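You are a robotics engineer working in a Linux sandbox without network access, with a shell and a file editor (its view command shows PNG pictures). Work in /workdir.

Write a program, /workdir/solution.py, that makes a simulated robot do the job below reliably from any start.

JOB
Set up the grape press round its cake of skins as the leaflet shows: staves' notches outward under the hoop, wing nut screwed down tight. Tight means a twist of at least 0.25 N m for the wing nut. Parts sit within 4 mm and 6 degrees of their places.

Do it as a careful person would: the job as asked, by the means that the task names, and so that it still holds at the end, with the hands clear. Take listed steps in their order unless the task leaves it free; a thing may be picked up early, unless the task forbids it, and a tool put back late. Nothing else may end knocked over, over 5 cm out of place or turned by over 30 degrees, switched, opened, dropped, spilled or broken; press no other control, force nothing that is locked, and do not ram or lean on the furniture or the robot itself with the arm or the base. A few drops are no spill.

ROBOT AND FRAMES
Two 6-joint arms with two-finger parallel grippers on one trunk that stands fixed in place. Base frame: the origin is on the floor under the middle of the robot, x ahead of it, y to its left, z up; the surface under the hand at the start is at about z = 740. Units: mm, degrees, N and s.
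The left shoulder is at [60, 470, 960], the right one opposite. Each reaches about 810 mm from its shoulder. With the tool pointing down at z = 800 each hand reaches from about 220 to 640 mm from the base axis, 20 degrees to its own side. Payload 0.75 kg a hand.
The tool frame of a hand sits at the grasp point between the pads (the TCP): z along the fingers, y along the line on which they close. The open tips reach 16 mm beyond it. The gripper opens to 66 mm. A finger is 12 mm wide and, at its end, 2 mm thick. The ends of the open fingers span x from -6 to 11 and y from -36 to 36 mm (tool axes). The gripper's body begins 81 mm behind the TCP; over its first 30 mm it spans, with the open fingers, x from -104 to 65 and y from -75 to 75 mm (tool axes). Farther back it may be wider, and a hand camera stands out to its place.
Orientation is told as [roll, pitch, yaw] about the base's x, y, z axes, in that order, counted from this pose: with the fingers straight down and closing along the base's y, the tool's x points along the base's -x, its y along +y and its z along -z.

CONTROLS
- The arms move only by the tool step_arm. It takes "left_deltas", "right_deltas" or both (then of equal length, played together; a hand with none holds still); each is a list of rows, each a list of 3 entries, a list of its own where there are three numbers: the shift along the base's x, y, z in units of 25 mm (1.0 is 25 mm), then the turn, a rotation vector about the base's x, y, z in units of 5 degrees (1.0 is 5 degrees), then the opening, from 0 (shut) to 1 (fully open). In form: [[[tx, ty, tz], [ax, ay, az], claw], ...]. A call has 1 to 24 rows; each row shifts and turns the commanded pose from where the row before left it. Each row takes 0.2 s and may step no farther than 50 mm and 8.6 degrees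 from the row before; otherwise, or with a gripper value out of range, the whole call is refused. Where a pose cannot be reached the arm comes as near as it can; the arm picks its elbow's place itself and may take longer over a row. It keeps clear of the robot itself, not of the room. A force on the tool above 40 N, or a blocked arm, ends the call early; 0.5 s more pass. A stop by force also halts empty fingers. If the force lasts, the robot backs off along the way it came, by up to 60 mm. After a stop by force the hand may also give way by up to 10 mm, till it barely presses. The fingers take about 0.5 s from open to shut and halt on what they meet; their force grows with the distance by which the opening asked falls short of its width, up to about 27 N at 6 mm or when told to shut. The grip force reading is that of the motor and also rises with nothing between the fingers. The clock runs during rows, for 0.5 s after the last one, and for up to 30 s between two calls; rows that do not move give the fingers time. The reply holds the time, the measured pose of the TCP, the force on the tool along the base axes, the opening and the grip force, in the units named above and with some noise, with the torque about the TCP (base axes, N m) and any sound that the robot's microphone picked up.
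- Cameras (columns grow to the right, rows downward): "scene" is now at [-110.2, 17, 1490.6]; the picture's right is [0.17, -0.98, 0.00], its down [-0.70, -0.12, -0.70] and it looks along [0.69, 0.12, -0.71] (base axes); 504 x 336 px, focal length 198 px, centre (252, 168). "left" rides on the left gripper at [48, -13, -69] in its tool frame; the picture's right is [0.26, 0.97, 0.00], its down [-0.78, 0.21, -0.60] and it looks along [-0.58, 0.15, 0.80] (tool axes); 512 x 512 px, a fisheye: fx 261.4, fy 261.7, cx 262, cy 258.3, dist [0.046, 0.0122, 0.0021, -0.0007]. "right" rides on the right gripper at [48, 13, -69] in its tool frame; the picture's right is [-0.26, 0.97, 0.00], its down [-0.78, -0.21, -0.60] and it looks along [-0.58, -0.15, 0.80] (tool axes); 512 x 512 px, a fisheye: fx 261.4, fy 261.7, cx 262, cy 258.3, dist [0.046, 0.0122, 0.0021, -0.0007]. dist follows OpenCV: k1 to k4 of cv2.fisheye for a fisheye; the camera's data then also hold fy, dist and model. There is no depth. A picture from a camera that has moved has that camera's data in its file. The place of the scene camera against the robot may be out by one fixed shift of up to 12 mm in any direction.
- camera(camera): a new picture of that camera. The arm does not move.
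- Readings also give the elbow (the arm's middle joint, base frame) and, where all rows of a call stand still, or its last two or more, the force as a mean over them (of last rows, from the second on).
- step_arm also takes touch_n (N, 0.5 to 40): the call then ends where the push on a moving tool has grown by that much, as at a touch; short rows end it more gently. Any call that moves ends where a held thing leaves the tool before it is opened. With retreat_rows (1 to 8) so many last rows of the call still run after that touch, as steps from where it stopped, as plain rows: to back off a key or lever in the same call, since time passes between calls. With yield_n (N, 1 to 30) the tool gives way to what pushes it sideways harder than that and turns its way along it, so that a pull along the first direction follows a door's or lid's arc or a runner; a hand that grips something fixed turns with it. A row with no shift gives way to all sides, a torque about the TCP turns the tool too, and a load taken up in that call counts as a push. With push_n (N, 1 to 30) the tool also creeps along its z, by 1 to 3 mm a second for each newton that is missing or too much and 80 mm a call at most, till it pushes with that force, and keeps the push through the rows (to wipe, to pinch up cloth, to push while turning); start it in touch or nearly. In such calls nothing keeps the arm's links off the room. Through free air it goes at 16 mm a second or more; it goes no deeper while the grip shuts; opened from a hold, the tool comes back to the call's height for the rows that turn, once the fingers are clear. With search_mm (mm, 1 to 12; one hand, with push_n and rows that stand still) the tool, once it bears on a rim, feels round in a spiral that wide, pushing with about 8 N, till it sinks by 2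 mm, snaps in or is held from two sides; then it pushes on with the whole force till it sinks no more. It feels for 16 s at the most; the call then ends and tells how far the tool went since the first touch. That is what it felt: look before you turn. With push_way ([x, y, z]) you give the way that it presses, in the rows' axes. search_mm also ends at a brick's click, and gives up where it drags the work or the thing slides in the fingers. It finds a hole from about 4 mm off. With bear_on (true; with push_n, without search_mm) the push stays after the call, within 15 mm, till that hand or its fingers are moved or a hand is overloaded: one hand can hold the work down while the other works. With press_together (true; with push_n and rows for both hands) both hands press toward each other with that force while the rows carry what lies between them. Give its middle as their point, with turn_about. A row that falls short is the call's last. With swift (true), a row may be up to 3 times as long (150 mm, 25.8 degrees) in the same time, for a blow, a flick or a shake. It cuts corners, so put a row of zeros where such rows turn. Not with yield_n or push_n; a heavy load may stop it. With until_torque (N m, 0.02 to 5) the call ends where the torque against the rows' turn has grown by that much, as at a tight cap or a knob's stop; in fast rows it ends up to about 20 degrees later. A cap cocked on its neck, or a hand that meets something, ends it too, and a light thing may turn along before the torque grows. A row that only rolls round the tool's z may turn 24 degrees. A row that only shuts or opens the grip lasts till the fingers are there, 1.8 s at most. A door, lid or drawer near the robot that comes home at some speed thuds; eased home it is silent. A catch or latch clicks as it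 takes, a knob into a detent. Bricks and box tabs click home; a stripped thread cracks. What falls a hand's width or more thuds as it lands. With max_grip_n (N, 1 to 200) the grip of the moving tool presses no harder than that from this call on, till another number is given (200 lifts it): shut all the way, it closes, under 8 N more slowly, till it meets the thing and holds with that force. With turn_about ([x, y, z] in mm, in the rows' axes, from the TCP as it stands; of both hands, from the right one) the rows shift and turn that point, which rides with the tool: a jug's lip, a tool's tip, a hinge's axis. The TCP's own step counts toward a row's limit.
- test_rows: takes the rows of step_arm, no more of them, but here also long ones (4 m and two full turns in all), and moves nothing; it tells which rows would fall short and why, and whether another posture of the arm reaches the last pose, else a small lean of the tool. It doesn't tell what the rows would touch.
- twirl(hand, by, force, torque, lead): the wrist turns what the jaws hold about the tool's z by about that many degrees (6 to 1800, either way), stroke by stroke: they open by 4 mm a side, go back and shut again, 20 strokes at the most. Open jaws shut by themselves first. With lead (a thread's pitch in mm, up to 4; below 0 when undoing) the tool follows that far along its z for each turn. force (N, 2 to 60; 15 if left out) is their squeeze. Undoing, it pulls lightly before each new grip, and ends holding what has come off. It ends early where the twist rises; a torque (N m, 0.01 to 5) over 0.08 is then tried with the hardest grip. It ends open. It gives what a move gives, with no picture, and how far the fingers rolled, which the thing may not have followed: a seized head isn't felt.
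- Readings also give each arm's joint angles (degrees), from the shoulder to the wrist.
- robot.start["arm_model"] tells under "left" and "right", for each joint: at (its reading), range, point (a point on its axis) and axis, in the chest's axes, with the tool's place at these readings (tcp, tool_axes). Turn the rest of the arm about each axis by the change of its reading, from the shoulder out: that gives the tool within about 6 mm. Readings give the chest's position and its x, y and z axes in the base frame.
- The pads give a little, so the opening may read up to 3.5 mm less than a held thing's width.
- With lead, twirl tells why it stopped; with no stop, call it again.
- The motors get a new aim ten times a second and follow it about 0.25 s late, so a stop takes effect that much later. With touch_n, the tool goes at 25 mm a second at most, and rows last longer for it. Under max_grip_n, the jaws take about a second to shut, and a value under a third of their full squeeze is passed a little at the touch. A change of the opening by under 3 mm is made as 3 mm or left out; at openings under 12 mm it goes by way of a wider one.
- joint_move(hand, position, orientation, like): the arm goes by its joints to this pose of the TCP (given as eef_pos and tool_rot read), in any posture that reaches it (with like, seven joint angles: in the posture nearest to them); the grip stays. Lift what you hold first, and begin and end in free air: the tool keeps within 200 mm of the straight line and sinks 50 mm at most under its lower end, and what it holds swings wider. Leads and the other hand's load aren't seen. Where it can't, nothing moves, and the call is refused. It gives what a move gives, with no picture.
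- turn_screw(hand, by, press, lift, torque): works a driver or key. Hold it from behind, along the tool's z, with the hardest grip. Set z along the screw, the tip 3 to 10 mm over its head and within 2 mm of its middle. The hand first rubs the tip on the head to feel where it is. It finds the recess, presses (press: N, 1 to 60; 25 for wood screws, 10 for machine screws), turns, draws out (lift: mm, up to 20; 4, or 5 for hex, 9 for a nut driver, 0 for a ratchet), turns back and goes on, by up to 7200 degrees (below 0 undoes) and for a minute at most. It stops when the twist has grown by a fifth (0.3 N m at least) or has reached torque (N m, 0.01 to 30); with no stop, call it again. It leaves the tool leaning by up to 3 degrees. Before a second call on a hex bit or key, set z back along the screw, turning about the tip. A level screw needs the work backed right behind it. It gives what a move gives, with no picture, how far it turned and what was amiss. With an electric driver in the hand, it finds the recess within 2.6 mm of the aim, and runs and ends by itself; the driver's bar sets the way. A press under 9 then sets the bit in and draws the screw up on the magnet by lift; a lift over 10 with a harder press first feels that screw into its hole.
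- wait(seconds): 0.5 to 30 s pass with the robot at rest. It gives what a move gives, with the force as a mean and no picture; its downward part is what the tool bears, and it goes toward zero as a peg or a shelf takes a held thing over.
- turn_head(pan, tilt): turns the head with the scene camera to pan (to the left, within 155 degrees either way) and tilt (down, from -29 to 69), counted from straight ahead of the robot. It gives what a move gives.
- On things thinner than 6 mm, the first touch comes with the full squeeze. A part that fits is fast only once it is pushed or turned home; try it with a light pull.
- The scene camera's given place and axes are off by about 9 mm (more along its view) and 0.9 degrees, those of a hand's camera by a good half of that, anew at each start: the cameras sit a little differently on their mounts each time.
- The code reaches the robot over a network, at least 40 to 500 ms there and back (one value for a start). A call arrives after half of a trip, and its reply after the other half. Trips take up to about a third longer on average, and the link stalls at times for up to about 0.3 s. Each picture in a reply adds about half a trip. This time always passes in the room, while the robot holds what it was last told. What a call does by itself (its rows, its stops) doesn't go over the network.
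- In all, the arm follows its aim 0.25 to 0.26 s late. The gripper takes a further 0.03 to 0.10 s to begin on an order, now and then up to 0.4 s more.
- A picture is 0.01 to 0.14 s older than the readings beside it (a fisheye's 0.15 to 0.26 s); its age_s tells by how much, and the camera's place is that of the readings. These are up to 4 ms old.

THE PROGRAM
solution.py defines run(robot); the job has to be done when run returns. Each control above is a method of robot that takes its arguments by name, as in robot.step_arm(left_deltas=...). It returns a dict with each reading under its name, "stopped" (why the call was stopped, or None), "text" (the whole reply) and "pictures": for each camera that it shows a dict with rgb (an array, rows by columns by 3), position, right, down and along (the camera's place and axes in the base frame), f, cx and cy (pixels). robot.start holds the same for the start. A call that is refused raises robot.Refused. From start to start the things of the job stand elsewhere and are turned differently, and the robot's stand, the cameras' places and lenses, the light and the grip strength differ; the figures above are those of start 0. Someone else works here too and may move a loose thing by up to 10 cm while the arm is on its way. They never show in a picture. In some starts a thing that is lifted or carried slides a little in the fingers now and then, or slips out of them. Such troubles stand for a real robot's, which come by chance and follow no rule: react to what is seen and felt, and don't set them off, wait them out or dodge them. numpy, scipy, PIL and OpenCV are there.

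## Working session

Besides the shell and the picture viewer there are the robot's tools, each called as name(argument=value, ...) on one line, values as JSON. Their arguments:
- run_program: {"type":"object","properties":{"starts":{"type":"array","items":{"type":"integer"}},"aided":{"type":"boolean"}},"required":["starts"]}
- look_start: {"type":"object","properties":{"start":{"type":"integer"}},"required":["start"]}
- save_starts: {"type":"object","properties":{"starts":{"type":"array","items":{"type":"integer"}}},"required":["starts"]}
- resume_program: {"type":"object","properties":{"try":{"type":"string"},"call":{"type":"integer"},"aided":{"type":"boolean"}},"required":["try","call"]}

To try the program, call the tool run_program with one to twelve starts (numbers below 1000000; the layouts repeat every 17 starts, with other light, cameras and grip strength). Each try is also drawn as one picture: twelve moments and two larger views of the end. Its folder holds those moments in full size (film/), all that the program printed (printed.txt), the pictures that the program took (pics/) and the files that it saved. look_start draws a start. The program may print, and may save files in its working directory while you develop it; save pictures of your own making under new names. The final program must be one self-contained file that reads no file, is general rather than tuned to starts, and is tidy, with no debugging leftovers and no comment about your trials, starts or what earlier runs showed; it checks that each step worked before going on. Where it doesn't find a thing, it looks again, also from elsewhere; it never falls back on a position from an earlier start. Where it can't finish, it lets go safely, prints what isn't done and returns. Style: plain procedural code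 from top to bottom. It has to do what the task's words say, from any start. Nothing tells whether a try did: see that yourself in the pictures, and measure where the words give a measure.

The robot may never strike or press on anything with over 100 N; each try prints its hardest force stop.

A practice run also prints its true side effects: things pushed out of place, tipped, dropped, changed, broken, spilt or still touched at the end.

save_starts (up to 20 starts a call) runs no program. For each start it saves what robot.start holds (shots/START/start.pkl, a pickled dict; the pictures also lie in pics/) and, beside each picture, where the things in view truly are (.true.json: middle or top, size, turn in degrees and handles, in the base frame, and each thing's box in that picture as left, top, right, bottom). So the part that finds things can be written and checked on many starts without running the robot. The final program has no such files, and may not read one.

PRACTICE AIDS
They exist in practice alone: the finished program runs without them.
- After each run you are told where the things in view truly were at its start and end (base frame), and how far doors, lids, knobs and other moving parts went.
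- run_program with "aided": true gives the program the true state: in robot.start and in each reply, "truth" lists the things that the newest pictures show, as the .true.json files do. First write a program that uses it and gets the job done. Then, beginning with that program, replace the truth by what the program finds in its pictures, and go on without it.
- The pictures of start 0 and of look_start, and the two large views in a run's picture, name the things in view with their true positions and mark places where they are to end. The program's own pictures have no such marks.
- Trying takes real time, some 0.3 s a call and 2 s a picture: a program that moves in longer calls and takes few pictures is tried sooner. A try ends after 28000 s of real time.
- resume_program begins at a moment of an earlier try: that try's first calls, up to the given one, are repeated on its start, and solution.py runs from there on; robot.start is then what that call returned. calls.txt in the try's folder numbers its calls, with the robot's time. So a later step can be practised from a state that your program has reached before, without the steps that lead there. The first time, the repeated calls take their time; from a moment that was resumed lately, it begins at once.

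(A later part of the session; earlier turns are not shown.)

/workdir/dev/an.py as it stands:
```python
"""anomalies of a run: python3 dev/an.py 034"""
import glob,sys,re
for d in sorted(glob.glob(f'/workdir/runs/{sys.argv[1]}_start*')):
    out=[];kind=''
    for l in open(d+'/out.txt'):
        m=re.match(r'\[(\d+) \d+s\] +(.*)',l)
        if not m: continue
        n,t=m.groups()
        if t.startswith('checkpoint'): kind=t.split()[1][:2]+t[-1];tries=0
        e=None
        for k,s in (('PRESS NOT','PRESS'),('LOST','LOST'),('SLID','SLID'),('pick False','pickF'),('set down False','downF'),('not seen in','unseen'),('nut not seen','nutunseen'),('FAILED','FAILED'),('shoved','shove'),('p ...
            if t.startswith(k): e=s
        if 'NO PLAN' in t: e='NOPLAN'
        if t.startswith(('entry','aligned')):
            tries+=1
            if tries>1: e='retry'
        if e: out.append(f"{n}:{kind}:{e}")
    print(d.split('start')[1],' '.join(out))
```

```bash
cd /workdir; cat src/b_shapes.py src/g_plan.py
```

```text
# ------------------------------------------------------------------ shapes

ON_EDGE = spin(x=90)
SLOT_RADIUS, SLOT_FLOOR, SLOT_TOP = 61.2, 26.0, 41.3
CAKE_TOP, SPINDLE_TOP = 99.8, 201.0


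def polygon(apothem, sides):
    a = (np.arange(sides) + 0.5) * 2 * np.pi / sides
    return apothem / np.cos(np.pi / sides) * np.c_[np.cos(a), np.sin(a)]


def circle(radius, sides=32):
    return polygon(radius * (1 + np.cos(np.pi / sides)) / 2, sides)


def rect(x0, x1, y0, y1):
    y0, y1 = sorted((y0, y1))
    return np.array([[x0, y0], [x1, y0], [x1, y1], [x0, y1]], float)


def prism(bottom, z0, z1, stuff="", top=None, holes=(), frame=np.eye(4)):
    """A convex solid between two outlines, with its planes and its edges."""
    top = bottom if top is None else top
    low = apply(frame, np.c_[bottom, np.full(len(bottom), z0)])
    high = apply(frame, np.c_[top, np.full(len(top), z1)])
    low2, high2 = np.roll(low, -1, 0), np.roll(high, -1, 0)
    side = np.cross(low2 - low, high - low)
    side /= norm(side, axis=1)[:, None]
    up = np.tile(frame[:3, 2], (len(low), 1))
    normals = np.vstack([side, up[0], -up[0]])
    edges = [np.stack([low, low2, side, -up], 1), np.stack([high, high2, side, up], 1),
             np.stack([low, high, side, np.roll(side, 1, 0)], 1)]
    corners = np.vstack([low, high])
    middle = corners.mean(0)
    return SimpleNamespace(
        normals=normals, offsets=(normals * np.vstack([low, high[0], low[0]])).sum(1),
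        edges=np.vstack(edges + [hole.edges for hole in holes]), stuff=stuff, holes=holes,
        corners=corners, middle=middle, radius=norm(corners - middle, axis=1).max())


def placed(solid, T):
    """A copy of the solid, standing at the pose T."""
    normals, edges = solid.normals @ T[:3, :3].T, solid.edges @ T[:3, :3].T
    edges[:, :2] += T[:3, 3]
    return SimpleNamespace(
        normals=normals, offsets=solid.offsets + normals @ T[:3, 3], edges=edges,
        stuff=solid.stuff, holes=[placed(hole, T) for hole in solid.holes],
        middle=apply(T, solid.middle), radius=solid.radius)


def outside(solid, points):
    """How far the points lie outside the solid, its holes left aside."""
    return (points @ solid.normals.T - solid.offsets).max(-1)


def skin(solid, spacing):
    """Points spread over the surface of a solid."""
    low, high = np.split(solid.corners, 2)
    layers = np.linspace(0, 1, int(norm(high - low, axis=1).max() / spacing) + 2)
    rings = [low + share * (high - low) for share in layers]
    for cap in (low, high):
        middle = cap.mean(0)
        count = int(norm(cap - middle, axis=1).max() / spacing) + 1
        rings += [middle + share * (cap - middle) for share in np.arange(count) / count]
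    points = np.vstack([np.linspace(a, b, int(norm(b - a) / spacing * 1.5) + 2)
                        for ring in rings for a, b in zip(ring, np.roll(ring, -1, 0))])
    for hole in solid.holes:
        points = points[outside(hole, points) > 0.01]
    return points[np.unique(np.round(points / spacing), axis=0, return_index=True)[1]]


def kind(name, solids, rests=(np.eye(4),), turns=360, spacing=5.0):
    """A kind of thing. Rests are the ways it lies; turns is its period in yaw."""
    cloud = np.vstack([skin(solid, spacing) for solid in solids])
    middle = (cloud.min(0) + cloud.max(0)) / 2
    rests = [raised(R, -min(apply(R, s.corners)[:, 2].min() for s in solids)) for R in rests]
    return SimpleNamespace(
        name=name, solids=solids, stuff=solids[0].stuff, rests=rests, turns=turns, cloud=cloud,
        short=0, marks=cloud[::2], middle=middle, radius=norm(cloud - middle, axis=1).max(), grips=[])


def base_solids():
    basin = prism(circle(91.5, 48), SLOT_FLOOR, 39.5, top=circle(98.7, 48))
    slots = [prism(rect(55, 68, -19.2, 19.2), SLOT_FLOOR, SLOT_TOP, frame=spin(z=45 * k))
             for k in range(8)]
    return [prism(circle(95.8, 48), 14.6, 39.5, "red", top=circle(102.3, 48), holes=[basin]),
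            prism(polygon(72.3, 8), SLOT_FLOOR, SLOT_TOP, "iron", holes=slots),
            prism(circle(50.6), SLOT_TOP, CAKE_TOP, "cake"),
            prism(circle(7.5, 16), CAKE_TOP, 196.5, "steel"),
            prism(circle(7.5, 16), 196.5, SPINDLE_TOP, "steel", top=circle(6, 16))]


def stave_solids():
    neck = [[-6.09, 79], [1.09, 79], [1.09, 94], [-2.6, 102], [-6.09, 102]]
    return [prism(rect(-6.09, 6.09, -19, 19), 0, 79, "oak"),
            prism(neck, -19, 19, "oak", frame=ON_EDGE)]


def hoop_solids():
    ring = prism(polygon(67.4, 8), 0, 18, "iron", holes=[prism(polygon(62.6, 8), 0, 18)])
    return [ring] + [prism(rect(67.4, 90.5, -6.7, 6.7), 1, 17, "iron", frame=spin(z=a))
                     for a in (0, 180)]


def board_solids():
    arc = np.linspace(-1, 1, 17) * np.arccos(0.9 / 52.5)
    notch = prism(rect(0.9, 9.3, -9.3, 9.3), 0, 13)
    return [prism(52.5 * np.c_[np.cos(arc), np.sin(arc)], 0, 13, "pine", holes=[notch]),
            prism(rect(19, 33, -40, 40), 13, 35.5, "pine"),
            prism(rect(19, 33, 35.7, 40), 35.5, 41, "pine"),
            prism(rect(19, 33, -35.7, -40), 35.5, 41, "pine")]


def plate_solids():
    bore = [prism(circle(8.2, 16), 0, 20)]
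    return [prism(circle(34), 0, 6, "red", holes=bore),
            prism(circle(17, 24), 6, 20, "red", holes=bore)]


def nut_solids():
    boss = prism(circle(16.1, 24), 0, 19.5, "brass", holes=[prism(circle(8, 16), 0, 19.5)])
    wing = [[14, 2], [30, 12], [30, 34], [20, 34], [14, 18.6]]
    return [boss] + [prism(wing, -4.1, 4.1, "brass", frame=spin(z=a) @ ON_EDGE) for a in (0, 180)]


def fingertips(width):
    """The front wedges of both fingers, in the tool frame."""
    w = width / 2
    return [prism(rect(-16.7, 16.4, s * (w + 3.9), s * (w + 19.1)), -25, 16.7, "finger",
                  top=rect(-1.9, 7.9, s * (w - 0.2), s * (w + 1.5))) for s in (1, -1)]


def finger_roots(width):
    w = width / 2
    return [solid for s in (1, -1) for solid in (
        prism(rect(-28, 30, s * (w + 5), s * (w + 25)), -46, -25, "root",
              top=rect(-17.5, 21, s * (w + 3.5), s * (w + 20))),
        prism(rect(-28, 30, s * (w + 5), s * (w + 25)), -80, -46, "root"))]


HAND_BODY = [prism(rect(-27, 30, -75, 75), -102, -78), prism(rect(-104, -25, -24, 24), -135, -81),
             prism(rect(28, 65, -25, 25), -90, -63), prism(rect(-32, 32, -32, 32), -235, -100)]

BASE = kind("press base", base_solids(), turns=45, spacing=6)
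BASE.rests, BASE.marks = [np.eye(4)], BASE.cloud[norm(BASE.cloud[:, :2], axis=1) > 80]
STAVE = kind("stave", stave_solids(),
             [np.eye(4), spin(y=-90), spin(y=90), spin(x=90), spin(x=-90)])
HOOP = kind("hoop", hoop_solids(), turns=180)
BOARD = kind("half board", board_solids())
BLOCK = kind("block", [prism(rect(-49.6, 49.6, -11.55, 11.55), 0.4, 23.6, "dark")], turns=180)
BLOCK.rests = [np.eye(4)]
PLATE = kind("pressure plate", plate_solids(), turns=15)
NUT = kind("wing nut", nut_solids(), turns=180, spacing=4)
RACK_SLOTS = [pose((x, y, 5)) for x in (-78, -26, 26, 78) for y in (-37.5, 37.5)]
RACK_HOLES = [prism(rect(-6.5, 6.5, -19.5, 19.5), 0, 13, frame=slot) for slot in RACK_SLOTS]
RACK = kind("rack", [prism(rect(-105, 105, -70, 70), 0, 18, "rack", holes=RACK_HOLES)],
            turns=180, spacing=9)
LEAFLET = kind("leaflet", [prism(rect(0, 2, -211, 211), 0, 305, "paper", frame=spin(y=29))],
               spacing=10)
JUG = kind("jug", [prism(circle(47), 0, 183, "blue")], turns=15, spacing=10)
PLATFORM = kind("platform", [prism(rect(-200, 162, -700, 700), 700, 835)], spacing=200)
BUILT = kind("built press", [prism(circle(70, 16), 40, 128), prism(circle(55, 16), 128, 165),
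                             prism(rect(-7, 7, -91, 91), 106, 124)], spacing=20)
ORDER = [STAVE, HOOP, BOARD, BLOCK, PLATE, NUT]
STOCK = [(LEAFLET, 1), (RACK, 1), (JUG, 1), (HOOP, 1), (PLATE, 1), (NUT, 1),
         (BOARD, 2), (STAVE, 8), (BLOCK, 2)]


# ------------------------------------------------------------------ choosing grips

PAD, TIP = np.array([3.0, 0.0, 10.5]), np.array([3.0, 0.0, 16.7])
HOVER = 45.0


def grips(sites, azimuth, width, most_lean=60, cost=0.0, step=10, fits=True):
    """Grips with level jaws at these sites, leaning about the line on which they close.

    A grip that doesn't fit serves only to carry the thing to a better place.
    """
    return [SimpleNamespace(tool=pointing(site, azimuth + flip, lean) @ pose(-PAD), width=width,
                            cost=cost + (lean / 45) ** 2 + (lean < -5) * 0.5 + off,
                            least_room=1.5, fits=fits)
            for site, off in sites for flip in (0, 180)
            for lean in range(-most_lean, most_lean + 1, step)]


STAVE.grips = (
    grips([((-2.5, y, 91.5), abs(y) / 25) for y in (-8, 0, 8)], 90, 7, 65, step=5)
    + grips([((0, 0, 70), 1)], 90, 12, 130, cost=2)
    + grips([((-2.5, 0, 88), 0), ((-3, 0, 70), 0.5), ((3, 0, 70), 0.5)], 0, 38, 130, cost=1))
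STAVE_PUSHES = grips([((16, 0, 102), 0)], 90, 44)
HOOP.grips = [grip for side in (45, 90, 135) for grip in
              grips([(apply(spin(z=side), (65, 0, 11)), 0)], side + 90, 4.8, 40, step=5)]
BOARD.grips = grips([((26, y, 25), abs(y) / 30) for y in (-24, -12, 0, 12, 24)], 90, 14)
BLOCK.grips = grips([((x, 0, 17), (x / 30) ** 2) for x in (-32, -22, -12, 0, 12, 22, 32)], 0, 24)
PLATE.grips = grips([((0, 0, 15.5), 0)], 0, 34, 50, step=5)
NUT.grips = [grip for azimuth in (0, -22, 22) for grip in
             grips([((0, 0, 11), abs(azimuth) / 15)], azimuth, 32.2, 50, step=5)]
NUT.grips += grips([((x, 0, 26), 2) for x in (-24, 24)], 0, 8.2, fits=False)
SHOVES = [SimpleNamespace(tool=pointing((0, 0, 0), azimuth, lean, roll) @ pose(-TIP), width=0,
                          cost=(lean / 45) ** 2, least_room=1.5)
          for azimuth in range(-80, 81, 20) for lean in range(0, 51, 10)
          for roll in range(-90, 91, 30)]


def cheapest(costs):
    """The arm and the grip with the least cost."""
    return np.unravel_index(costs.argmin(), costs.shape)


def turned(sort, T, angle):
    """The pose T, turned about the upright through the thing's middle."""
    axis = pose(apply(T, sort.middle))
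    return axis @ spin(z=angle) @ inv(axis) @ T


def grip_strain(frame, choices, lift):
    """For each arm and grip, the cost of holding a thing at this frame and above it."""
    tools = frame @ np.array([grip.tool for grip in choices])
    return np.array([np.maximum(strain(arm, tools), strain(arm, raised(tools, lift)))
                     for arm in world.arms])


def grip_costs(frame, choices, scene, play, lift=HOVER, own=()):
    """The same, with a cost for nearness to other things when the jaws have this play."""
    least = min(grip.least_room for grip in choices)
    cost = grip_strain(frame, choices, lift)
    tools = frame @ np.array([grip.tool for grip in choices])
    widths = np.array([grip.width for grip in choices])
    for width in set(widths):
        points = hand_points(min(width + play, OPEN))
        which = np.flatnonzero((widths == width) & np.isfinite(cost).any(0))
        room = np.where(clearance(points, tools[which], list(own), FAR) > 0.8, FAR, -FAR)
        for height in (0, 14, 30, HOVER):
            left = room > least
            room[left] = np.minimum(room[left], clearance(
                points, raised(tools[which[left]], height), scene, floor=8))
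        cost[:, which] += np.where(room > least, 8 / np.maximum(room, 1), np.inf)
    return cost


def pick_options(thing, scene):
    """For each arm and grip, the least cost of taking the thing, and the turn that gives it.

    The jaws can turn an upright thing a little as they close on its broad sides.
    """
    sort, T = thing.kind, where(thing)
    turns = {0: 0}
    if sort is PLATE:
        turns = dict.fromkeys(range(0, 360, 15), 0)
    elif sort is HOOP:
        turns[180] = 0
    elif T[2, 2] > 0.9 and T[2, 3] < TABLE + 2.5:
        turns.update({-15: 1.5, 15: 1.5, -30: 4, 30: 4})
    costs = np.array([extra + grip_costs(turned(sort, T, angle), sort.grips, scene,
                                         22 + abs(angle) * (extra > 0) / 2, own=[(sort, T)])
                      + [np.inf if extra and grip.width > 30 else grip.cost for grip in sort.grips]
                      for angle, extra in turns.items()])
    return costs.min(0), np.array(list(turns))[costs.argmin(0)]


def resting_spots(sort, rest, scene):
    """Free places on the table where a thing could be set down in this way, at several yaws."""
    grid = np.mgrid[max(world.table_edge + 55, 260):620:30, -330:331:30].reshape(2, -1).T
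    clouds = np.vstack([apply(T, other.cloud[::6]) for other, T in scene])
    clouds = np.vstack([clouds[clouds[:, 2] < TABLE + 130, :2], *world.bad_spots])
    room = np.array([norm(clouds - spot, axis=1).min() for spot in grid])
    level = moved(rest, -apply(rest, sort.middle) * [1, 1, 0])
    spread = norm(apply(level, sort.cloud)[:, :2], axis=1).max()
    free = (room > spread + 14) & (grid[:, 0] > world.table_edge + spread + 10)
    return [pose((*spot, TABLE), (0, 0, yaw)) @ level
            for spot in grid[free] for yaw in range(0, 360, 20)]


def best_stopover(sort, rest, choices, before, after, scene):
    """Where to set a thing down, so that it can be taken again in a grip that suits its seat."""
    first = np.flatnonzero(np.isfinite(before).any(0))
    second = np.flatnonzero(np.isfinite(after).any(0))
    if not len(first) or not len(second):
        return None
    before, given = before[:, first], [choices[i] for i in first]
    after = after[:, second] + [sort.grips[i].cost for i in second]
    wanted = [sort.grips[i] for i in second]
    spots = resting_spots(sort, rest, scene)
    hopes = [(before + grip_strain(spot, given, HOVER)).min()
             + (after + grip_strain(spot, wanted, HOVER)).min() for spot in spots]
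    best = SimpleNamespace(cost=np.inf)
    for tried, index in enumerate(np.argsort(hopes)):
        if hopes[index] + 1.3 >= best.cost or (tried > 25 and best.cost < np.inf) or tried > 300:
            break
        spot = spots[index]
        down = before + grip_costs(spot, given, scene, 14)
        cost = down.min() + (after + grip_costs(spot, wanted, scene, 22, own=[(sort, spot)])).min()
        cost += sum(other is STAVE and norm((T - spot)[:3, 3]) < 110 for other, T in scene) / 2
        if cost < best.cost:
            side, grip = cheapest(down)
            best = SimpleNamespace(cost=cost, side=side, grip=first[grip], spot=spot)
    return best if best.cost < np.inf else None


def plan_stopover(thing, choices, before, after):
    """A stopover upright or, failing that, one from which the thing can be stood upright."""
    sort, scene = thing.kind, scene_without(thing)
    stop = best_stopover(sort, sort.rests[0], choices, before, after, scene)
    spots = resting_spots(sort, sort.rests[0], scene)[::7]
    if stop or not spots or not np.isfinite(after).any():
        return stop
    after = np.min([grip_strain(spot, sort.grips, HOVER) for spot in spots], 0)
    for index, grip in enumerate(sort.grips):
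        points = hand_points(grip.width + 14)
        after[:, index] += 5 if height_of(points, (spots[0] @ grip.tool)[None]) > 15 else np.inf
    return best_stopover(sort, nearest_rest(sort, where(thing)), choices, before, after, scene)


def seat_costs(sort, seats, choices, shift=(0, 0, 0)):
    """For each seat, arm and grip, the cost of bringing a thing there and seeing it well.

    A lens close to the spindle is blinded by it, and one straight over a stave misses its foot.
    """
    base, costs = moved(where(world.base), shift), []
    scene = scene_without(world.base) + [(BASE, base)]
    lenses = np.array([[(grip.tool @ arm.camera.frame)[:3, 3] for grip in choices]
                       for arm in world.arms])
    given = np.maximum(60 - norm(lenses[..., :2], axis=2), 0) / 12 * (sort is STAVE)
    given += [0 if grip.fits else np.inf for grip in choices]
    for seat in seats:
        squint = np.maximum(70 - norm(apply(seat, lenses) - SPINDLE_TOP * UP, axis=2), 0) / 12
        costs.append(given + squint + grip_costs(raised(base @ seat, sort.short), choices, scene,
                                                 4, sort.lift - sort.short))
    return np.array(costs)


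def as_plan(thing, turns, side, grip, cost, spot=None):
    return SimpleNamespace(thing=thing, arm=world.arms[side], grip=thing.kind.grips[grip],
                           turn=turns[side, grip], cost=cost, spot=spot)


def plan_move(sort, seats):
    """Which loose thing of this kind to take, and how, to fill one of these seats."""
    after = seat_costs(sort, seats, sort.grips).min(0)
    options, plans = [], []
    for thing in loose_parts(sort):
        before, turns = pick_options(thing, scene_without(thing))
        before += thing.failures * world.dice.uniform(0, 4, before.shape)
        options.append((thing, before, turns))
        plans.append(as_plan(thing, turns, *cheapest(before + after), (before + after).min()))
    if all(plan.cost > 11 for plan in plans):
        for thing, before, turns in sorted(options, key=lambda option: option[1].min())[:2]:
            stop = plan_stopover(thing, sort.grips, before, after)
            if stop:
                plans.append(as_plan(thing, turns, stop.side, stop.grip, stop.cost + 5, stop.spot))
    best = min(plans, key=lambda plan: plan.cost, default=None)
    return best if best and best.cost < np.inf else None


def later_cost(part, site, *more):
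    """The cost of taking a part when its turn comes, with the press at this site."""
    gone = [other for other in loose_parts() if ORDER.index(other.kind) <= ORDER.index(part.kind)]
    press = [(sort, site) for sort in (BASE, *more)]
    return pick_options(part, scene_without(world.base, *gone) + press)[0].min()


def plan_to_free(part, site):
    """How to move a part, if it could hardly be taken once the press is built at this site."""
    if later_cost(part, site, BUILT) < 13:
        return None
    before, turns = pick_options(part, scene_without(part))
    stop = plan_stopover(part, part.kind.grips, before, np.zeros(before.shape))
    return stop and as_plan(part, turns, stop.side, stop.grip, stop.cost, stop.spot)


def plan_site():
    """Where the press stands or, if it keeps slots or parts out of reach there, a little nearer."""
    def effort(shift):
        site = moved(home, shift)
        if clearance(BASE.marks, site[None], scene_without(world.base)) < 3 and shift.any():
            return np.inf
        slots = seat_costs(STAVE, STAVE_SEATS, STAVE.grips, shift) + [g.cost for g in STAVE.grips]
        parts = sum(min(later_cost(part, site), 30) for part in barred)
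        return min(slots.min((1, 2)).max(), 30) + parts + norm(shift) / 20

    home = where(world.base)
    barred = [part for part in loose_parts() if later_cost(part, home) == np.inf]
    ways = [(arm.shoulder - home[:3, 3]) * [1, 1, 0] for arm in world.arms]
    shifts = [np.zeros(3)] + [far * way / norm(way) for far in (12, 22, 32) for way in ways]
    return home if effort(shifts[0]) < 5.2 else moved(home, min(shifts, key=effort))


# ------------------------------------------------------------------ where the parts belong

STAVE_SEATS = [spin(z=45 * k) @ pose((SLOT_RADIUS, 0, SLOT_FLOOR)) for k in range(8)]
HOOP_SEAT = pose((0, 0, SLOT_FLOOR + 80), (0, 0, 90))
BOARD_SEATS = [spin(z=yaw) @ pose((0.8, 0, CAKE_TOP)) for yaw in (90, -90)]
BLOCK_SEATS = [pose((x, 0, CAKE_TOP + 35.5), (0, 0, 90)) for x in (21.5, -21.5)]
PLATE_SEAT = pose((0, 0, CAKE_TOP + 59.5))
NUT_SEAT = pose((0, 0, SPINDLE_TOP - 8))
# How high above its seat a part first meets the press, how far it has to be lifted to come
# clear, where it is first brought, and how well it has to be lined up.
STAVE.lift, HOOP.short = 40, 25
HOOP.mouth, HOOP.lift, HOOP.approach, HOOP.slack = 22, 112, pose((0, 0, 112)), 1.5
BOARD.mouth, BOARD.lift, BOARD.approach, BOARD.slack = 30, 50, pose((22, 0, 50)), 1.0
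BLOCK.mouth, BLOCK.lift, BLOCK.approach, BLOCK.slack = 6, 30, pose((0, 0, 82)), 1.0
PLATE.mouth, PLATE.lift, PLATE.approach, PLATE.slack = 44, 58, pose((0, 0, 58)), 0.8
NUT.mouth, NUT.lift, NUT.approach, NUT.slack = 8, 25, pose((0, 0, 25)), 0.8


def all_turns(seat, step):
    return [seat @ spin(z=yaw) for yaw in range(0, 360, step)]
```

```bash
cd /workdir; cat src/e_motion.py src/f_clear.py; cat dev/ed.py dev/full.py; cd dev; python3 an.py 034 2>&1 | head -70
```

```text
# ------------------------------------------------------------------ moving

OPEN = 66.0
FRICTION = np.array([0.12, 0.72, 0.4, 0.15, 0.15, 0.15])
LAG_RANGE = np.array([[-0.6, -0.6, -0.8, -0.8, -0.8, -0.8], [0.6, 2.0, 1.2, 0.8, 0.8, 0.8]])
JITTER = np.array([0.1, 0.15, 0.22, 0.35, 0.25, 0.4])


def read_pose(reply, side):
    roll, pitch, yaw = reply[side + "_tool_rot"]
    return pose(reply[side + "_eef_pos"], (0, 0, yaw)) @ spin(y=pitch) @ spin(x=roll) @ spin(y=180)


def take_readings(reply):
    for arm in world.arms:
        arm.read = joints_for(arm, read_pose(reply, arm.side))
        arm.width = reply[arm.side + "_grip_width"]


def new_arm(side, start):
    """An arm at its start. Its lag is how far the joints rest from their command."""
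    sign = -1 if side == "left" else 1
    tool, shot = read_pose(start, side), start["pictures"][side]
    lens = np.eye(4)
    lens[:3] = np.transpose([shot["right"], shot["down"], shot["along"], shot["position"]])
    arm = SimpleNamespace(
        side=side, shoulder=np.array([60, -470 * sign, 960.0]),
        signs=np.array([sign, 1, 1, sign, 1, sign]), offsets=np.zeros(6), play=np.zeros(6),
        at=new_unknowns(OFFSET_SPREAD), play_at=new_unknowns(PLAY_SPREAD), way=np.zeros(6),
        command=pointing(tool[:3, 3] + 7 * UP, 0), opening=OPEN, white=None, held=None,
        adrift=False, knows_press=False)
    arm.read = arm.read_at_picture = joints_for(arm, tool)
    arm.lag, arm.friction = arm.read - joints_for(arm, arm.command), FRICTION
    arm.lag_cov = np.array([np.diag([1, (friction / 4) ** 2]) for friction in FRICTION])
    arm.camera = new_thing(None, nudge(gap(inv(tool) @ lens)), arm, MOUNT_SPREAD)
    return arm


def row_to(arm, command):
    shift = command[:3, 3] - arm.command[:3, 3]
    turn = gap(command @ inv(arm.command))[3:]
    count = int(max(norm(shift) / 48, norm(turn) / 8.4)) + 1
    arm.command = command
    return [[(shift / count / 25).tolist(), (turn / count / 5).tolist(), arm.opening / OPEN]] * count


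def send(arm, rows, **options):
    """Plays rows on one arm and tells why they were stopped, if they were."""
    for first in range(0, len(rows), 24):
        reply = world.robot.step_arm(**{arm.side + "_deltas": rows[first:first + 24]}, **options)
        take_readings(reply)
        world.reply = reply
        if reply["stopped"] or arm.side + " hand out of reach" in reply["text"]:
            arm.command, arm.adrift = tool_at(arm, arm.read - arm.lag), True
            arm.way = np.zeros(6)
            return reply["stopped"] or "out of reach"
    return None


def learn_lag(arm, command, shift):
    """Improves each joint's lag and friction from how far it trails its command.

    After a stop, or where no lag can explain it, the command was not what it was taken for.
    """
    surprise = arm.read - command - arm.lag + arm.friction * arm.way
    telling = (shift * arm.way > 0.15) | (surprise * arm.way < 0)
    telling |= np.abs(surprise) > 2 * arm.friction
    if arm.adrift or np.abs(surprise).max() > 1.8:
        arm.command = tool_at(arm, command + surprise * (telling | (norm(shift) > 3)))
        arm.adrift = norm(shift) <= 3
        return
    slope = np.c_[np.ones(6), -arm.way]
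    spread = np.einsum("jab,jb->ja", arm.lag_cov, slope)
    gain = telling[:, None] * spread / ((slope * spread).sum(1) + JITTER ** 2)[:, None]
    lag, arm.friction = arm.lag + gain[:, 0] * surprise, arm.friction + gain[:, 1] * surprise
    arm.lag = np.clip(lag, *LAG_RANGE)
    arm.command = tool_at(arm, command + lag - arm.lag)
    arm.lag_cov = arm.lag_cov - gain[:, :, None] * spread[:, None]


def follow(arm, path, free=True, **options):
    """Leads the arm through true joint angles, allowing for its joints' sag and friction."""
    before = last = arm.read
    command, rows = joints_for(arm, arm.command), []
    for q in path:
        aim = q - arm.offsets - arm.play
        moving = np.abs(aim - last) > 0.06
        arm.way = np.where(moving, np.sign(aim - last), arm.way)
        command = np.where(moving, aim - arm.lag + arm.friction * arm.way, command)
        last = np.where(moving, aim, last)
        rows += row_to(arm, tool_at(arm, command))
    stopped = send(arm, rows + row_to(arm, arm.command), **options)
    shift = arm.read - before
    arm.lag_cov[:, 0, 0] += (0.012 * norm(shift)) ** 2 + (JITTER / 4) ** 2
    if free and not stopped:
        learn_lag(arm, command, shift)
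    return stopped


def straight(arm, A, B, pace):
    """Joint angles along the straight way from A to B, a pace apart."""
    far = max(norm(B[:3, 3] - A[:3, 3]) / pace, norm(gap(inv(A) @ B)[3:]) / min(7, pace / 3))
    return [joints_for(arm, between(A, B, share)) for share in np.linspace(0, 1, int(far) + 2)[1:]]


def glide(arm, goal, pace=12, **options):
    return follow(arm, straight(arm, where(arm), goal, pace), **options)


def settle(arm, goal, slack=1.0, point=(0, 0, 0), weights=(1, 1, 1)):
    """Goes to a pose near by, and corrects until the point of the tool is within the slack."""
    for _ in range(5):
        here = where(arm)
        off = norm((apply(goal, point) - apply(here, point)) * weights)
        if off < slack and norm(gap(inv(here) @ goal)[3:]) < max(0.7, slack / 2):
            return True
        if glide(arm, goal):
            return False
    return False


def set_opening(arm, opening, **options):
    arm.opening = float(np.clip(opening, 0, OPEN))
    return send(arm, row_to(arm, arm.command) * 3, **options)


# ------------------------------------------------------------------ keeping clear

FAR, AMPLE, OVERHEAD = 30.0, 12.0, 135.0
FINGER_POINTS = np.vstack([skin(fingertips(0)[0], 5)] + [skin(s, 10) for s in finger_roots(0)[:2]])
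BODY_POINTS = np.vstack([skin(solid, 16) for solid in HAND_BODY])
BODY_CORNERS = np.vstack([solid.corners for solid in HAND_BODY])


def hand_points(opening):
    finger = FINGER_POINTS + [0, opening / 2, 0]
    return np.vstack([finger, finger * [1, -1, 1], BODY_POINTS])


def scene_without(*left_out):
    """The kinds and poses of the things that are not in a hand."""
    return [(thing.kind, where(thing)) for thing in world.things
            if not is_arm(thing.parent) and not any(thing is other for other in left_out)]


def distance_to(sort, points):
    """How far points lie outside a thing. The hoop's and the basin's hollows count as room."""
    distance = np.full(len(points), FAR)
    for solid in sort.solids:
        apart = outside(solid, points)
        if sort in (HOOP, BASE) and solid is sort.solids[0]:
            inside = solid.holes[0].offsets - points @ solid.holes[0].normals.T
            floor = inside[:, -1] if sort is BASE else FAR
            apart = np.maximum(apart, np.minimum(inside[:, :-2].min(1), floor))
        distance = np.minimum(distance, apart)
    return distance


def clearances(points, tools, scene, floor=0.0):
    """How far points of the tool keep from the table and from each thing, at each pose.

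    Points far behind the fingertips need more room. The table counts as lower by the floor.
    """
    swept = points @ tools[:, :3, :3].transpose(0, 2, 1) + tools[:, None, :3, 3]
    worth = 1 / np.clip(1 + (10 - points[:, 2]) / 50, 1, 2.5)
    low, high = swept.min(1), swept.max(1)
    above = ((swept[..., 2] - TABLE) * worth).min(1)
    rooms = np.full((len(scene) + 2, len(tools)), AMPLE)
    rooms[-1] = np.minimum(above + floor * (above > 0.5), AMPLE)
    for room, (sort, T) in zip(rooms, scene + [(PLATFORM, np.eye(4))]):
        cloud = apply(T, sort.cloud)
        a, b = cloud.min(0) - FAR, cloud.max(0) + FAR
        rows = np.flatnonzero(((high > a) & (low < b)).all(1) & (above > -5))
        i, j = np.nonzero(((swept[rows] > a) & (swept[rows] < b)).all(2))
        apart = distance_to(sort, apply(inv(T), swept[rows[i], j]))
        np.minimum.at(room, rows[i], apart * worth[j])
    return rooms


def clearance(points, tools, scene, floor=0.0):
    return clearances(points, tools, scene, floor).min(0)


def height_of(points, tools):
    """How high over the table the lowest of these points is at each pose."""
    return (tools[:, 2, :3] @ points.T).min(1) + tools[:, 2, 3] - TABLE


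def forearm_clear(arm, tools):
    """Whether the forearm keeps off the spindle at these tool poses."""
    swivel, lift = np.moveaxis(np.radians(joints_for(arm, tools) * arm.signs)[..., :2], -1, 0)
    lift = lift + np.arctan2(UPPER_ARM[0], UPPER_ARM[2])
    elbow = norm(UPPER_ARM) * np.stack(
        [np.sin(lift) * np.cos(swivel), np.sin(lift) * np.sin(swivel), np.cos(lift)], -1)
    along = wrist_of(arm, tools) - elbow
    top = apply(where(world.base), (0, 0, SPINDLE_TOP)) - arm.shoulder - elbow
    share = np.clip((top * along).sum(-1, keepdims=True) / FOREARM ** 2, 0, 1)
    return norm(top - share * along, axis=-1) > 55


def strain(arm, tools):
    """A cost that grows toward the limits of the arm and is endless beyond them."""
    q = joints_for(arm, tools) - arm.offsets
    spare = np.minimum(q - JOINT_LOW, JOINT_HIGH - q)
    reach = norm(wrist_of(arm, tools), axis=-1)
    corners = BODY_CORNERS @ tools[..., :3, :3].swapaxes(-1, -2) + tools[..., None, :3, 3]
    room = outside(PLATFORM.solids[0], corners).min(-1)
    cost = (2 * np.square(np.maximum(1 - spare / 25, 0)).sum(-1)
            + np.maximum(reach / 60 - 8.7, 0) ** 2 + np.maximum(4 - room / 10, 0) ** 2)
    possible = (spare.min(-1) > 3) & (reach < REACH - 5) & forearm_clear(arm, tools)
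    return np.where(possible, cost, np.inf)


def carried_points(arm):
    points = hand_points(arm.width)
    if arm.held is None:
        return points
    return np.vstack([points, apply(arm.held.frame, arm.held.kind.marks)])


def joint_steps(corners, pace=4.0):
    """Joint angles from corner to corner, slower at both ends."""
    corners = np.array(corners)
    run = np.r_[0, np.cumsum(np.abs(np.diff(corners, axis=0) * [2, 2, 1.5, 1, 1, 0.6]).max(1))]
    share = np.linspace(0, 1, int(run[-1] / pace / 1.3) + 3)[1:]
    share -= 0.6 * np.sin(2 * np.pi * share) / (2 * np.pi)
    return np.transpose([np.interp(share * run[-1], run, column) for column in corners.T])


def detour(arm, T):
    """Joint angles for some pose above T and nearer to the shoulder."""
    while True:
        inward = (arm.shoulder - T[:3, 3]) * [1, 1, 0] * world.dice.uniform(0, 0.55) ** 2
        shift = inward + world.dice.normal(0, 25, 3) + world.dice.uniform(30, 190) * UP
        via = moved(T, shift) @ pose(turn=world.dice.normal(0, 8, 3))
        if reachable(arm, via) or world.dice.random() < 0.02:
            return np.clip(joints_for(arm, via), JOINT_LOW + arm.offsets, JOINT_HIGH + arm.offsets)


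def route(arm, goal):
    """The shortest of many ways that keeps well clear of everything, and if it can, above it."""
    here, start, end = where(arm), true_joints(arm), joints_for(arm, goal)
    points, scene = carried_points(arm), scene_without()
    ways = [[start, end]]
    for _ in range(30):
        first, last = detour(arm, here), detour(arm, goal)
        ways += [[start, first, end], [start, last, end], [start, first, last, end]]
    ends = np.array([here, goal])
    given, heights = clearances(points, ends, scene), height_of(points, ends)
    given = np.minimum(given, np.maximum(given.min(0), 3))[:, None]
    best, least = None, np.inf
    for steps in sorted(map(joint_steps, ways), key=len):
        tools = np.array([tool_at(arm, q) for q in steps])
        away = tools[:, None, :3, 3] - ends[:, :3, 3]
        high = np.minimum((heights - 15 + norm(away[..., :2], axis=2)).min(1), OVERHEAD)
        fault = max((high - height_of(points, tools)).max(), 0) / 25
        if fault < least and forearm_clear(arm, tools).all():
            needed = np.minimum((given - 1 + norm(away, axis=2) / 10).min(2), AMPLE)
            lack = max((needed - clearances(points, tools, scene)).max(), 0)
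            if lack < 3 and fault + lack < least:
                best, least = steps, fault + lack
    return best


def travel(arm, goal):
    """Takes the arm to a pose by a clear way, and tells whether it got there."""
    steps = route(arm, goal)
    return steps is not None and not follow(arm, steps)


def park(arm):
    spot = pointing((250, np.sign(arm.shoulder[1]) * 440, 1090), 0)
    return norm((where(arm) - spot)[:3, 3]) < 40 or travel(arm, spot)
def sub(f,a,b):
    f='/workdir/src/'+[x for x in __import__('os').listdir('/workdir/src') if x.startswith(f)][0]
    s=open(f).read(); assert s.count(a)==1,(f,s.count(a),a); open(f,'w').write(s.replace(a,b))
def redo(f,name,new):
    """replaces the function of this name"""
    import re
    f='/workdir/src/'+[x for x in __import__('os').listdir('/workdir/src') if x.startswith(f)][0]
    s=open(f).read(); m=re.search(r'^def '+name+r'\(.*?(?=\n\n\n|\n\Z)',s,re.S|re.M); assert m,name
    open(f,'w').write(s[:m.start()]+new.strip('\n')+s[m.end():] if new else s[:m.start()].rstrip('\n')+s[m.end():])
import traceback
_run,_fill,_pick,_set_down=run,fill,pick,set_down
def pick(plan):
    ok=_pick(plan);say('  pick',ok,plan.arm.width,gap(plan.arm.held.frame@plan.grip.tool) if plan.arm.held else '');return ok
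def set_down(arm,spot):
    ok=_set_down(arm,spot);say('  set down',ok,spot[:2,3]);return ok
def fill(sort,seats):
    save(sort.name.split()[-1]+str(sum(t.parent is world.base for t in things_of(sort))))
    ok=_fill(sort,seats)
    if not ok: say('FAILED',sort.name)
    return ok
def run(robot):
    robot=Recorder(robot);robot.prev=None;t0=time.time();so=sys.stdout;sys.stdout=open('out.txt','w')
    try: _run(robot)
    except Exception: traceback.print_exc(file=sys.stdout)
    say(true_press());say('real',round(time.time()-t0),'cpu',round(time.process_time()));sys.stdout=so
    print(''.join(open('out.txt').readlines()[-3:])[-500:])
51 38::PRESS 228:st3:retry 240:st3:retry 254:st3:retry 293:st3:retry 409:st6:retry 509:ho0:push 530:ho0:push 545:ho0:push 558:ho0:push 576:ho0:push 596:ho0:push 610:ho0:push 627:ho0:push 701:bo0:retry 706:bo0:retry 711:bo0:retry 747:bo0:retry 761:bo0:retry 766:bo0:retry 770:bo0:retry 778:bo0:retry 785:bo0:retry 793:bo0:retry 798:bo0:retry 834:bo0:retry 843:bo0:retry 850:bo0:retry 854:bo0:retry 890:bo0:retry 898:bo0:retry 911:bo0:retry 917:bo0:retry 925:bo0:retry 931:bo0:retry 937:bo0:retry 947:bo0:retry 984:bo0:retry 990:bo0:retry 1111:bl1:retry 1120:bl1:retry 1157:bl1:shove 1182:bl1:shove 1209:bl1:shove
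52 37::free 247:st4:retry 260:st4:retry 415:ho0:push 430:ho0:push 447:ho0:push 463:ho0:push 476:ho0:push 491:ho0:push 509:ho0:push 655:bl1:shove 680:bl1:shove
53 255:st5:retry 266:st5:retry 279:st5:retry 326:st5:retry 374:st7:pickF 383:st7:pickF 391:st7:pickF 400:st7:pickF 409:st7:pickF 418:st7:pickF 427:st7:pickF 436:st7:pickF 445:st7:pickF 454:st7:pickF 463:st7:pickF 472:st7:pickF 572:ho0:push 593:ho0:push 614:ho0:push 631:ho0:push 652:ho0:push 670:ho0:push 687:ho0:push 703:ho0:push
57 40::free 379:st6:retry 502:ho0:push 517:ho0:push 533:ho0:push 551:ho0:push 569:ho0:push 736:bl1:shove
59 270:st5:retry 282:st5:retry 285:st5:unseen 341:st7:pickF 407:st7:retry 422:st7:retry 431:st7:retry 469:st7:retry 535:ho0:push 554:ho0:push 568:ho0:push 586:ho0:push 772:bl1:retry 798:bl1:retry 818:bl1:retry 824:bl1:FAILED
60 61::shove 67::free 231:st3:pickF 368:st6:retry 382:st6:retry 390:st7:pickF 399:st7:pickF 406:st7:pickF 456:st7:pickF 460:st7:pickF 467:st7:pickF 476:st7:pickF 483:st7:pickF 490:st7:pickF 497:st7:pickF 506:st7:pickF 609:ho0:push 624:ho0:push 643:ho0:push 832:bl1:shove
61 324:st6:unseen 457:ho0:push 478:ho0:push 501:ho0:push 520:ho0:push 538:ho0:push 556:ho0:push 570:ho0:push 706:bl0:retry 766:bl1:retry 794:bl1:shove 859:pl0:retry 867:pl0:retry 875:pl0:retry 892:pl0:retry 905:pl0:retry 914:pl0:retry 926:pl0:retry 961:pl0:retry
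62 157:st1:retry 318:st6:retry 330:st6:retry 340:st6:retry 381:st6:retry 478:ho0:push 496:ho0:push 517:ho0:push 533:ho0:push 553:ho0:push 569:ho0:push 591:ho0:push 610:ho0:push 632:bo0:pickF 632:bo0:LOST 740:bl1:LOST 803:bl1:shove 891:nu0:retry 898:nu0:retry 905:nu0:retry 916:nu0:retry
63 349:st6:pickF 361:st6:pickF 369:st6:pickF 382:st6:pickF 388:st6:pickF 396:st6:pickF 403:st6:pickF 412:st6:pickF 417:st6:pickF 425:st6:pickF 432:st6:pickF 440:st6:pickF 447:st6:pickF 454:st6:pickF 461:st6:pickF 469:st6:pickF 475:st6:pickF 483:st6:pickF 511:st6:downF 543:st7:NOPLAN 552:st7:NOPLAN 592:st7:pickF 596:st7:pickF 685:ho0:push 723:bo0:unseen 839:bl1:shove
64 41::PRESS 116:st1:retry 129:st1:retry 174:st2:retry 215:st2:retry 290:st5:pickF 335:st5:retry 348:st5:retry 387:st6:retry 399:st6:retry 534:ho0:push 549:ho0:push 563:ho0:push 732:bl1:shove 760:bl1:shove 826:nu0:pickF
66 250:st7:pickF 259:st7:pickF 298:st7:retry 362:ho0:push 384:ho0:push 406:ho0:push 420:ho0:push 439:ho0:push 459:ho0:push 481:ho0:push 499:ho0:push 638:bl1:shove 705:nu0:pickF
67 
```

```bash
cd /workdir; cat dev/rec.py | head -90; grep -n -E "leans|pushed" runs/034_start51/out.txt | cut -c1-220
```

```text
import pickle,time,io,sys
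np.set_printoptions(precision=1,suppress=True,linewidth=170)
KINDS={k.name:k for k in (BASE,STAVE,HOOP,BOARD,BLOCK,PLATE,NUT,RACK,LEAFLET,JUG)}
NAMES={'press base':BASE,'oak stave':STAVE,'iron hoop':HOOP,'half board':BOARD,'dark block':BLOCK,'pressure plate':PLATE,'wing nut':NUT,'stave holder':RACK}
def dump_world():
    f=io.BytesIO();p=pickle.Pickler(f);ids={id(k):n for n,k in KINDS.items()};p.persistent_id=lambda o:ids.get(id(o))
    p.dump({k:v for k,v in vars(world).items() if k not in('robot','reply')});return f.getvalue()
def load_world(b):
    _load(b)
    for t in world.things: vars(t).setdefault("failures",0)
def _load(b):
    u=pickle.Unpickler(io.BytesIO(b));u.persistent_load=KINDS.get;vars(world).update(u.load())
class Recorder:
    def __init__(s,robot): s.r=robot;s.start=s.last=robot.start;s.Refused=robot.Refused;s.f=open('log.pkl','wb');s.n=s.t=0;s.truth=robot.start.get('truth');s.put('start',{},robot.start)
    def put(s,*e): pickle.dump(e,s.f);s.f.flush()
    def __getattr__(s,name):
        def call(**k):
            if s.n and hasattr(world,'arms'): s.put('world',{'n':s.n},dump_world() if s.prev=='camera' or name=='camera' else None)
            r=getattr(s.r,name)(**k);s.n+=1;s.prev=name;s.last=r if 'time' in r else s.last;s.t=s.last.get('time',0);s.truth=r.get('truth',s.truth)
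            q=dict(r)
            if name!='camera': q['pictures']={}
            s.put(name,k,q);return r
        return call
def save(tag): open(f'ck_{tag}.pkl','wb').write(pickle.dumps((world.robot.n,dump_world())));say('checkpoint',tag)
def resume(robot,path):
    n,b=pickle.load(open('/workdir/runs/'+path,'rb'));load_world(b);world.robot=Recorder(robot);world.robot.n=n;world.robot.prev=None
    for a in world.arms:
        if not hasattr(a,'friction'): a.friction=FRICTION;a.lag_cov=np.array([np.diag([.1,(f/4)**2]) for f in FRICTION])
def say(*a): print(f"[{world.robot.n} {world.robot.t:.0f}s]",*a,flush=True)
def force(arm): return np.array(world.robot.last[arm.side+'_contact_force'])
def truth_of(thing):
    c=[t for t in world.robot.truth or [] if NAMES.get(t['name']) is thing.kind];b=[t for t in world.robot.truth or [] if t['name']=='press base']
    if not c or not b: return None
    t=min(c,key=lambda t:norm(middle_of(thing)-t['centre']));return 'true-base',np.array(t['centre'])-b[0]['centre'][:2]-0 if 0 else np.array(t['centre'])-[*b[0]['centre'][:2],TABLE],t['yaw'],t['tilt'],'est',middle_of(thing)-where(world.base)[:3,3]
def compare(truth,things=None):
    out=[];free=list(things or world.things)
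    for t in truth:
        k=NAMES.get(t['name']);c=[a for a in free if a.kind is k]
        a=min(c,key=lambda a:norm(middle_of(a)-t['centre']),default=None)
        if a is None or norm(middle_of(a)-t['centre'])>40: out.append(f"MISS {t['name']} {t['centre']}");continue
        free.remove(a);d=middle_of(a)-t['centre'];y=wrap(heading(where(a)[:3,0])-t['yaw'],k.turns) if k is not PLATE else 0
        out.append(f"{k.name[:2]}({d[0]:.0f},{d[1]:.0f},{y:.0f})"+("L" if where(a)[2,2]<.9 else "")+("?" if a.sightings<2 else "")+(f"f{a.facing:.0f}" if k is STAVE else ''))
    return ' '.join(out+[f"{'EXTRA ' if a.kind in NAMES.values() and a.kind is not RACK else ''}{a.kind.name[:4]}{where(a)[:2,3].round()}#{a.sightings}" for a in free])
def true_press():
    T=world.robot.truth or [];b=[t for t in T if t['name']=='press base']
    if not b: return ''
    c=np.array(b[0]['centre'][:2]);R=spin(z=-wrap(b[0]['yaw'],90))[:2,:2];o=[f"base {c} {b[0]['yaw']} est{where(world.base)[:2,3]-c}"]
    for t in T:
        d=R@(t['centre'][:2]-c)
        if norm(d)<75 and t is not b[0]: o.append(f"{norm(d):.0f}/{t['tilt']}" if 'stave' in t['name'] else f"{t['name'].split()[-1]}({d[0]:.1f},{d[1]:.1f},{t['centre'][2]-740:.0f},{wrap(t['yaw']-b[0]['yaw'],90):.0f},{t['tilt']})")
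    return ' '.join(o)
def true_leans():
    T=world.robot.truth or [];b=[t for t in T if t['name']=='press base']
    if not b: return ''
    c=np.array(b[0]['centre'][:2]);R=spin(z=-wrap(b[0]['yaw'],90))[:2,:2]
    S=sorted([(wrap(heading(R@(t['centre'][:2]-c))-10),norm(t['centre'][:2]-c),t['tilt']) for t in T if 'stave' in t['name'] and 'oak' in t['name']])
    return ' '.join(f"{61-r:.1f}/{t}" for a,r,t in S)
59:[451 909s]   leans 0 [-0.   0.5  1.   0.9  0.6  0.2 -0.   0.3] -0.0/0 -0.8/0 -0.0/0 0.0/0 -0.0/0 0.2/0 -0.0/0 0.2/0
67:[498 999s]   leans 0 [ 0.2  0.1  0.1  1.7  0.8 -0.2  1.7  3.6] -0.0/0 -0.8/0 -0.0/0 0.0/0 -0.0/0 0.2/0 -0.0/0 2.1/2
68:[509 1015s]   pushed [-1.3 -0.5 -1.2  0.2 -0.2  0.1] [ 2.7  2.3 -2. ]
69:[514 1022s]   leans 0 [ 0.5  0.5  1.7  3.8  1.   0.2 -0.6 -0.2] -0.0/0 -0.8/0 -0.0/1 2.0/3 1.4/1 0.2/0 -0.0/0 0.2/0
70:[530 1043s]   pushed [-0.3 -0.1 -0.4 -0.   0.1  0.1] [-8.7 -5.3  0.1]
71:[535 1052s]   leans 0 [ 0.4  0.5  0.3 -1.  -0.9 -0.8 -0.1  3.6] -0.0/0 -0.8/0 -0.0/0 0.0/0 -0.0/0 0.2/0 -0.0/0 2.1/2
72:[545 1066s]   pushed [ 0.1 -0.3 -0.3 -0.1  0.1  0.1] [ 4.8  6.  -0.7]
73:[550 1074s]   leans 1 [ 0.6  0.5  1.   2.8 -1.  -0.7  0.1  0.8] -0.0/0 -0.8/0 -0.0/1 1.0/2 1.4/1 0.2/0 -0.0/0 0.2/0
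74:[558 1088s]   pushed [-0.5 -0.3  0.8 -0.2  0.  -0.1] [-6.1 -3.8  1. ]
75:[563 1096s]   leans 0 [ 0.2  0.4  0.7 -0.1  0.1 -0.5  0.2  3.9] -0.0/0 -0.8/0 -0.0/0 -1.0/0 -0.0/0 0.2/0 -0.0/0 2.1/2
76:[576 1113s]   pushed [-0.7  0.5 -0.3  0.3 -0.   0.2] [ 5.1  5.2 -0.3]
77:[581 1122s]   leans 0 [ 0.3  0.3  1.3  3.2  1.3 -0.5  0.1  0.2] -0.0/0 -0.8/0 -0.0/1 1.0/2 1.4/1 0.2/0 -0.0/0 0.2/0
78:[596 1143s]   pushed [ 0.1 -0.6 -1.  -0.1  0.2 -0.1] [-8.  -3.   1.1]
79:[601 1151s]   leans 0 [ 0.2  0.2  0.4 -0.2 -0.6 -0.7  0.3  3.3] -0.0/0 -0.8/0 -0.0/0 -1.0/0 -0.0/0 0.2/0 -0.0/0 2.1/2
80:[610 1164s]   pushed [-0.6 -0.3 -0.3  0.1  0.1  0.1] [ 4.2  4.2 -1.8]
81:[615 1173s]   leans 0 [0.6 0.2 1.1 2.4 1.9 0.2 1.3 0.1] -0.0/0 -0.8/0 -0.0/1 1.0/2 1.4/1 0.2/0 -0.0/0 0.2/0
82:[627 1191s]   pushed [-2.2  1.3 -0.1  0.1 -0.4 -0.1] [-8.1 -5.1  0.4]
83:[632 1199s]   leans 0 [ 0.3  0.3  0.5 -0.4  1.   0.  -0.1  2.9] -0.0/0 -0.8/0 -0.0/0 -1.0/0 -0.0/0 0.2/0 -0.0/0 1.2/2
```

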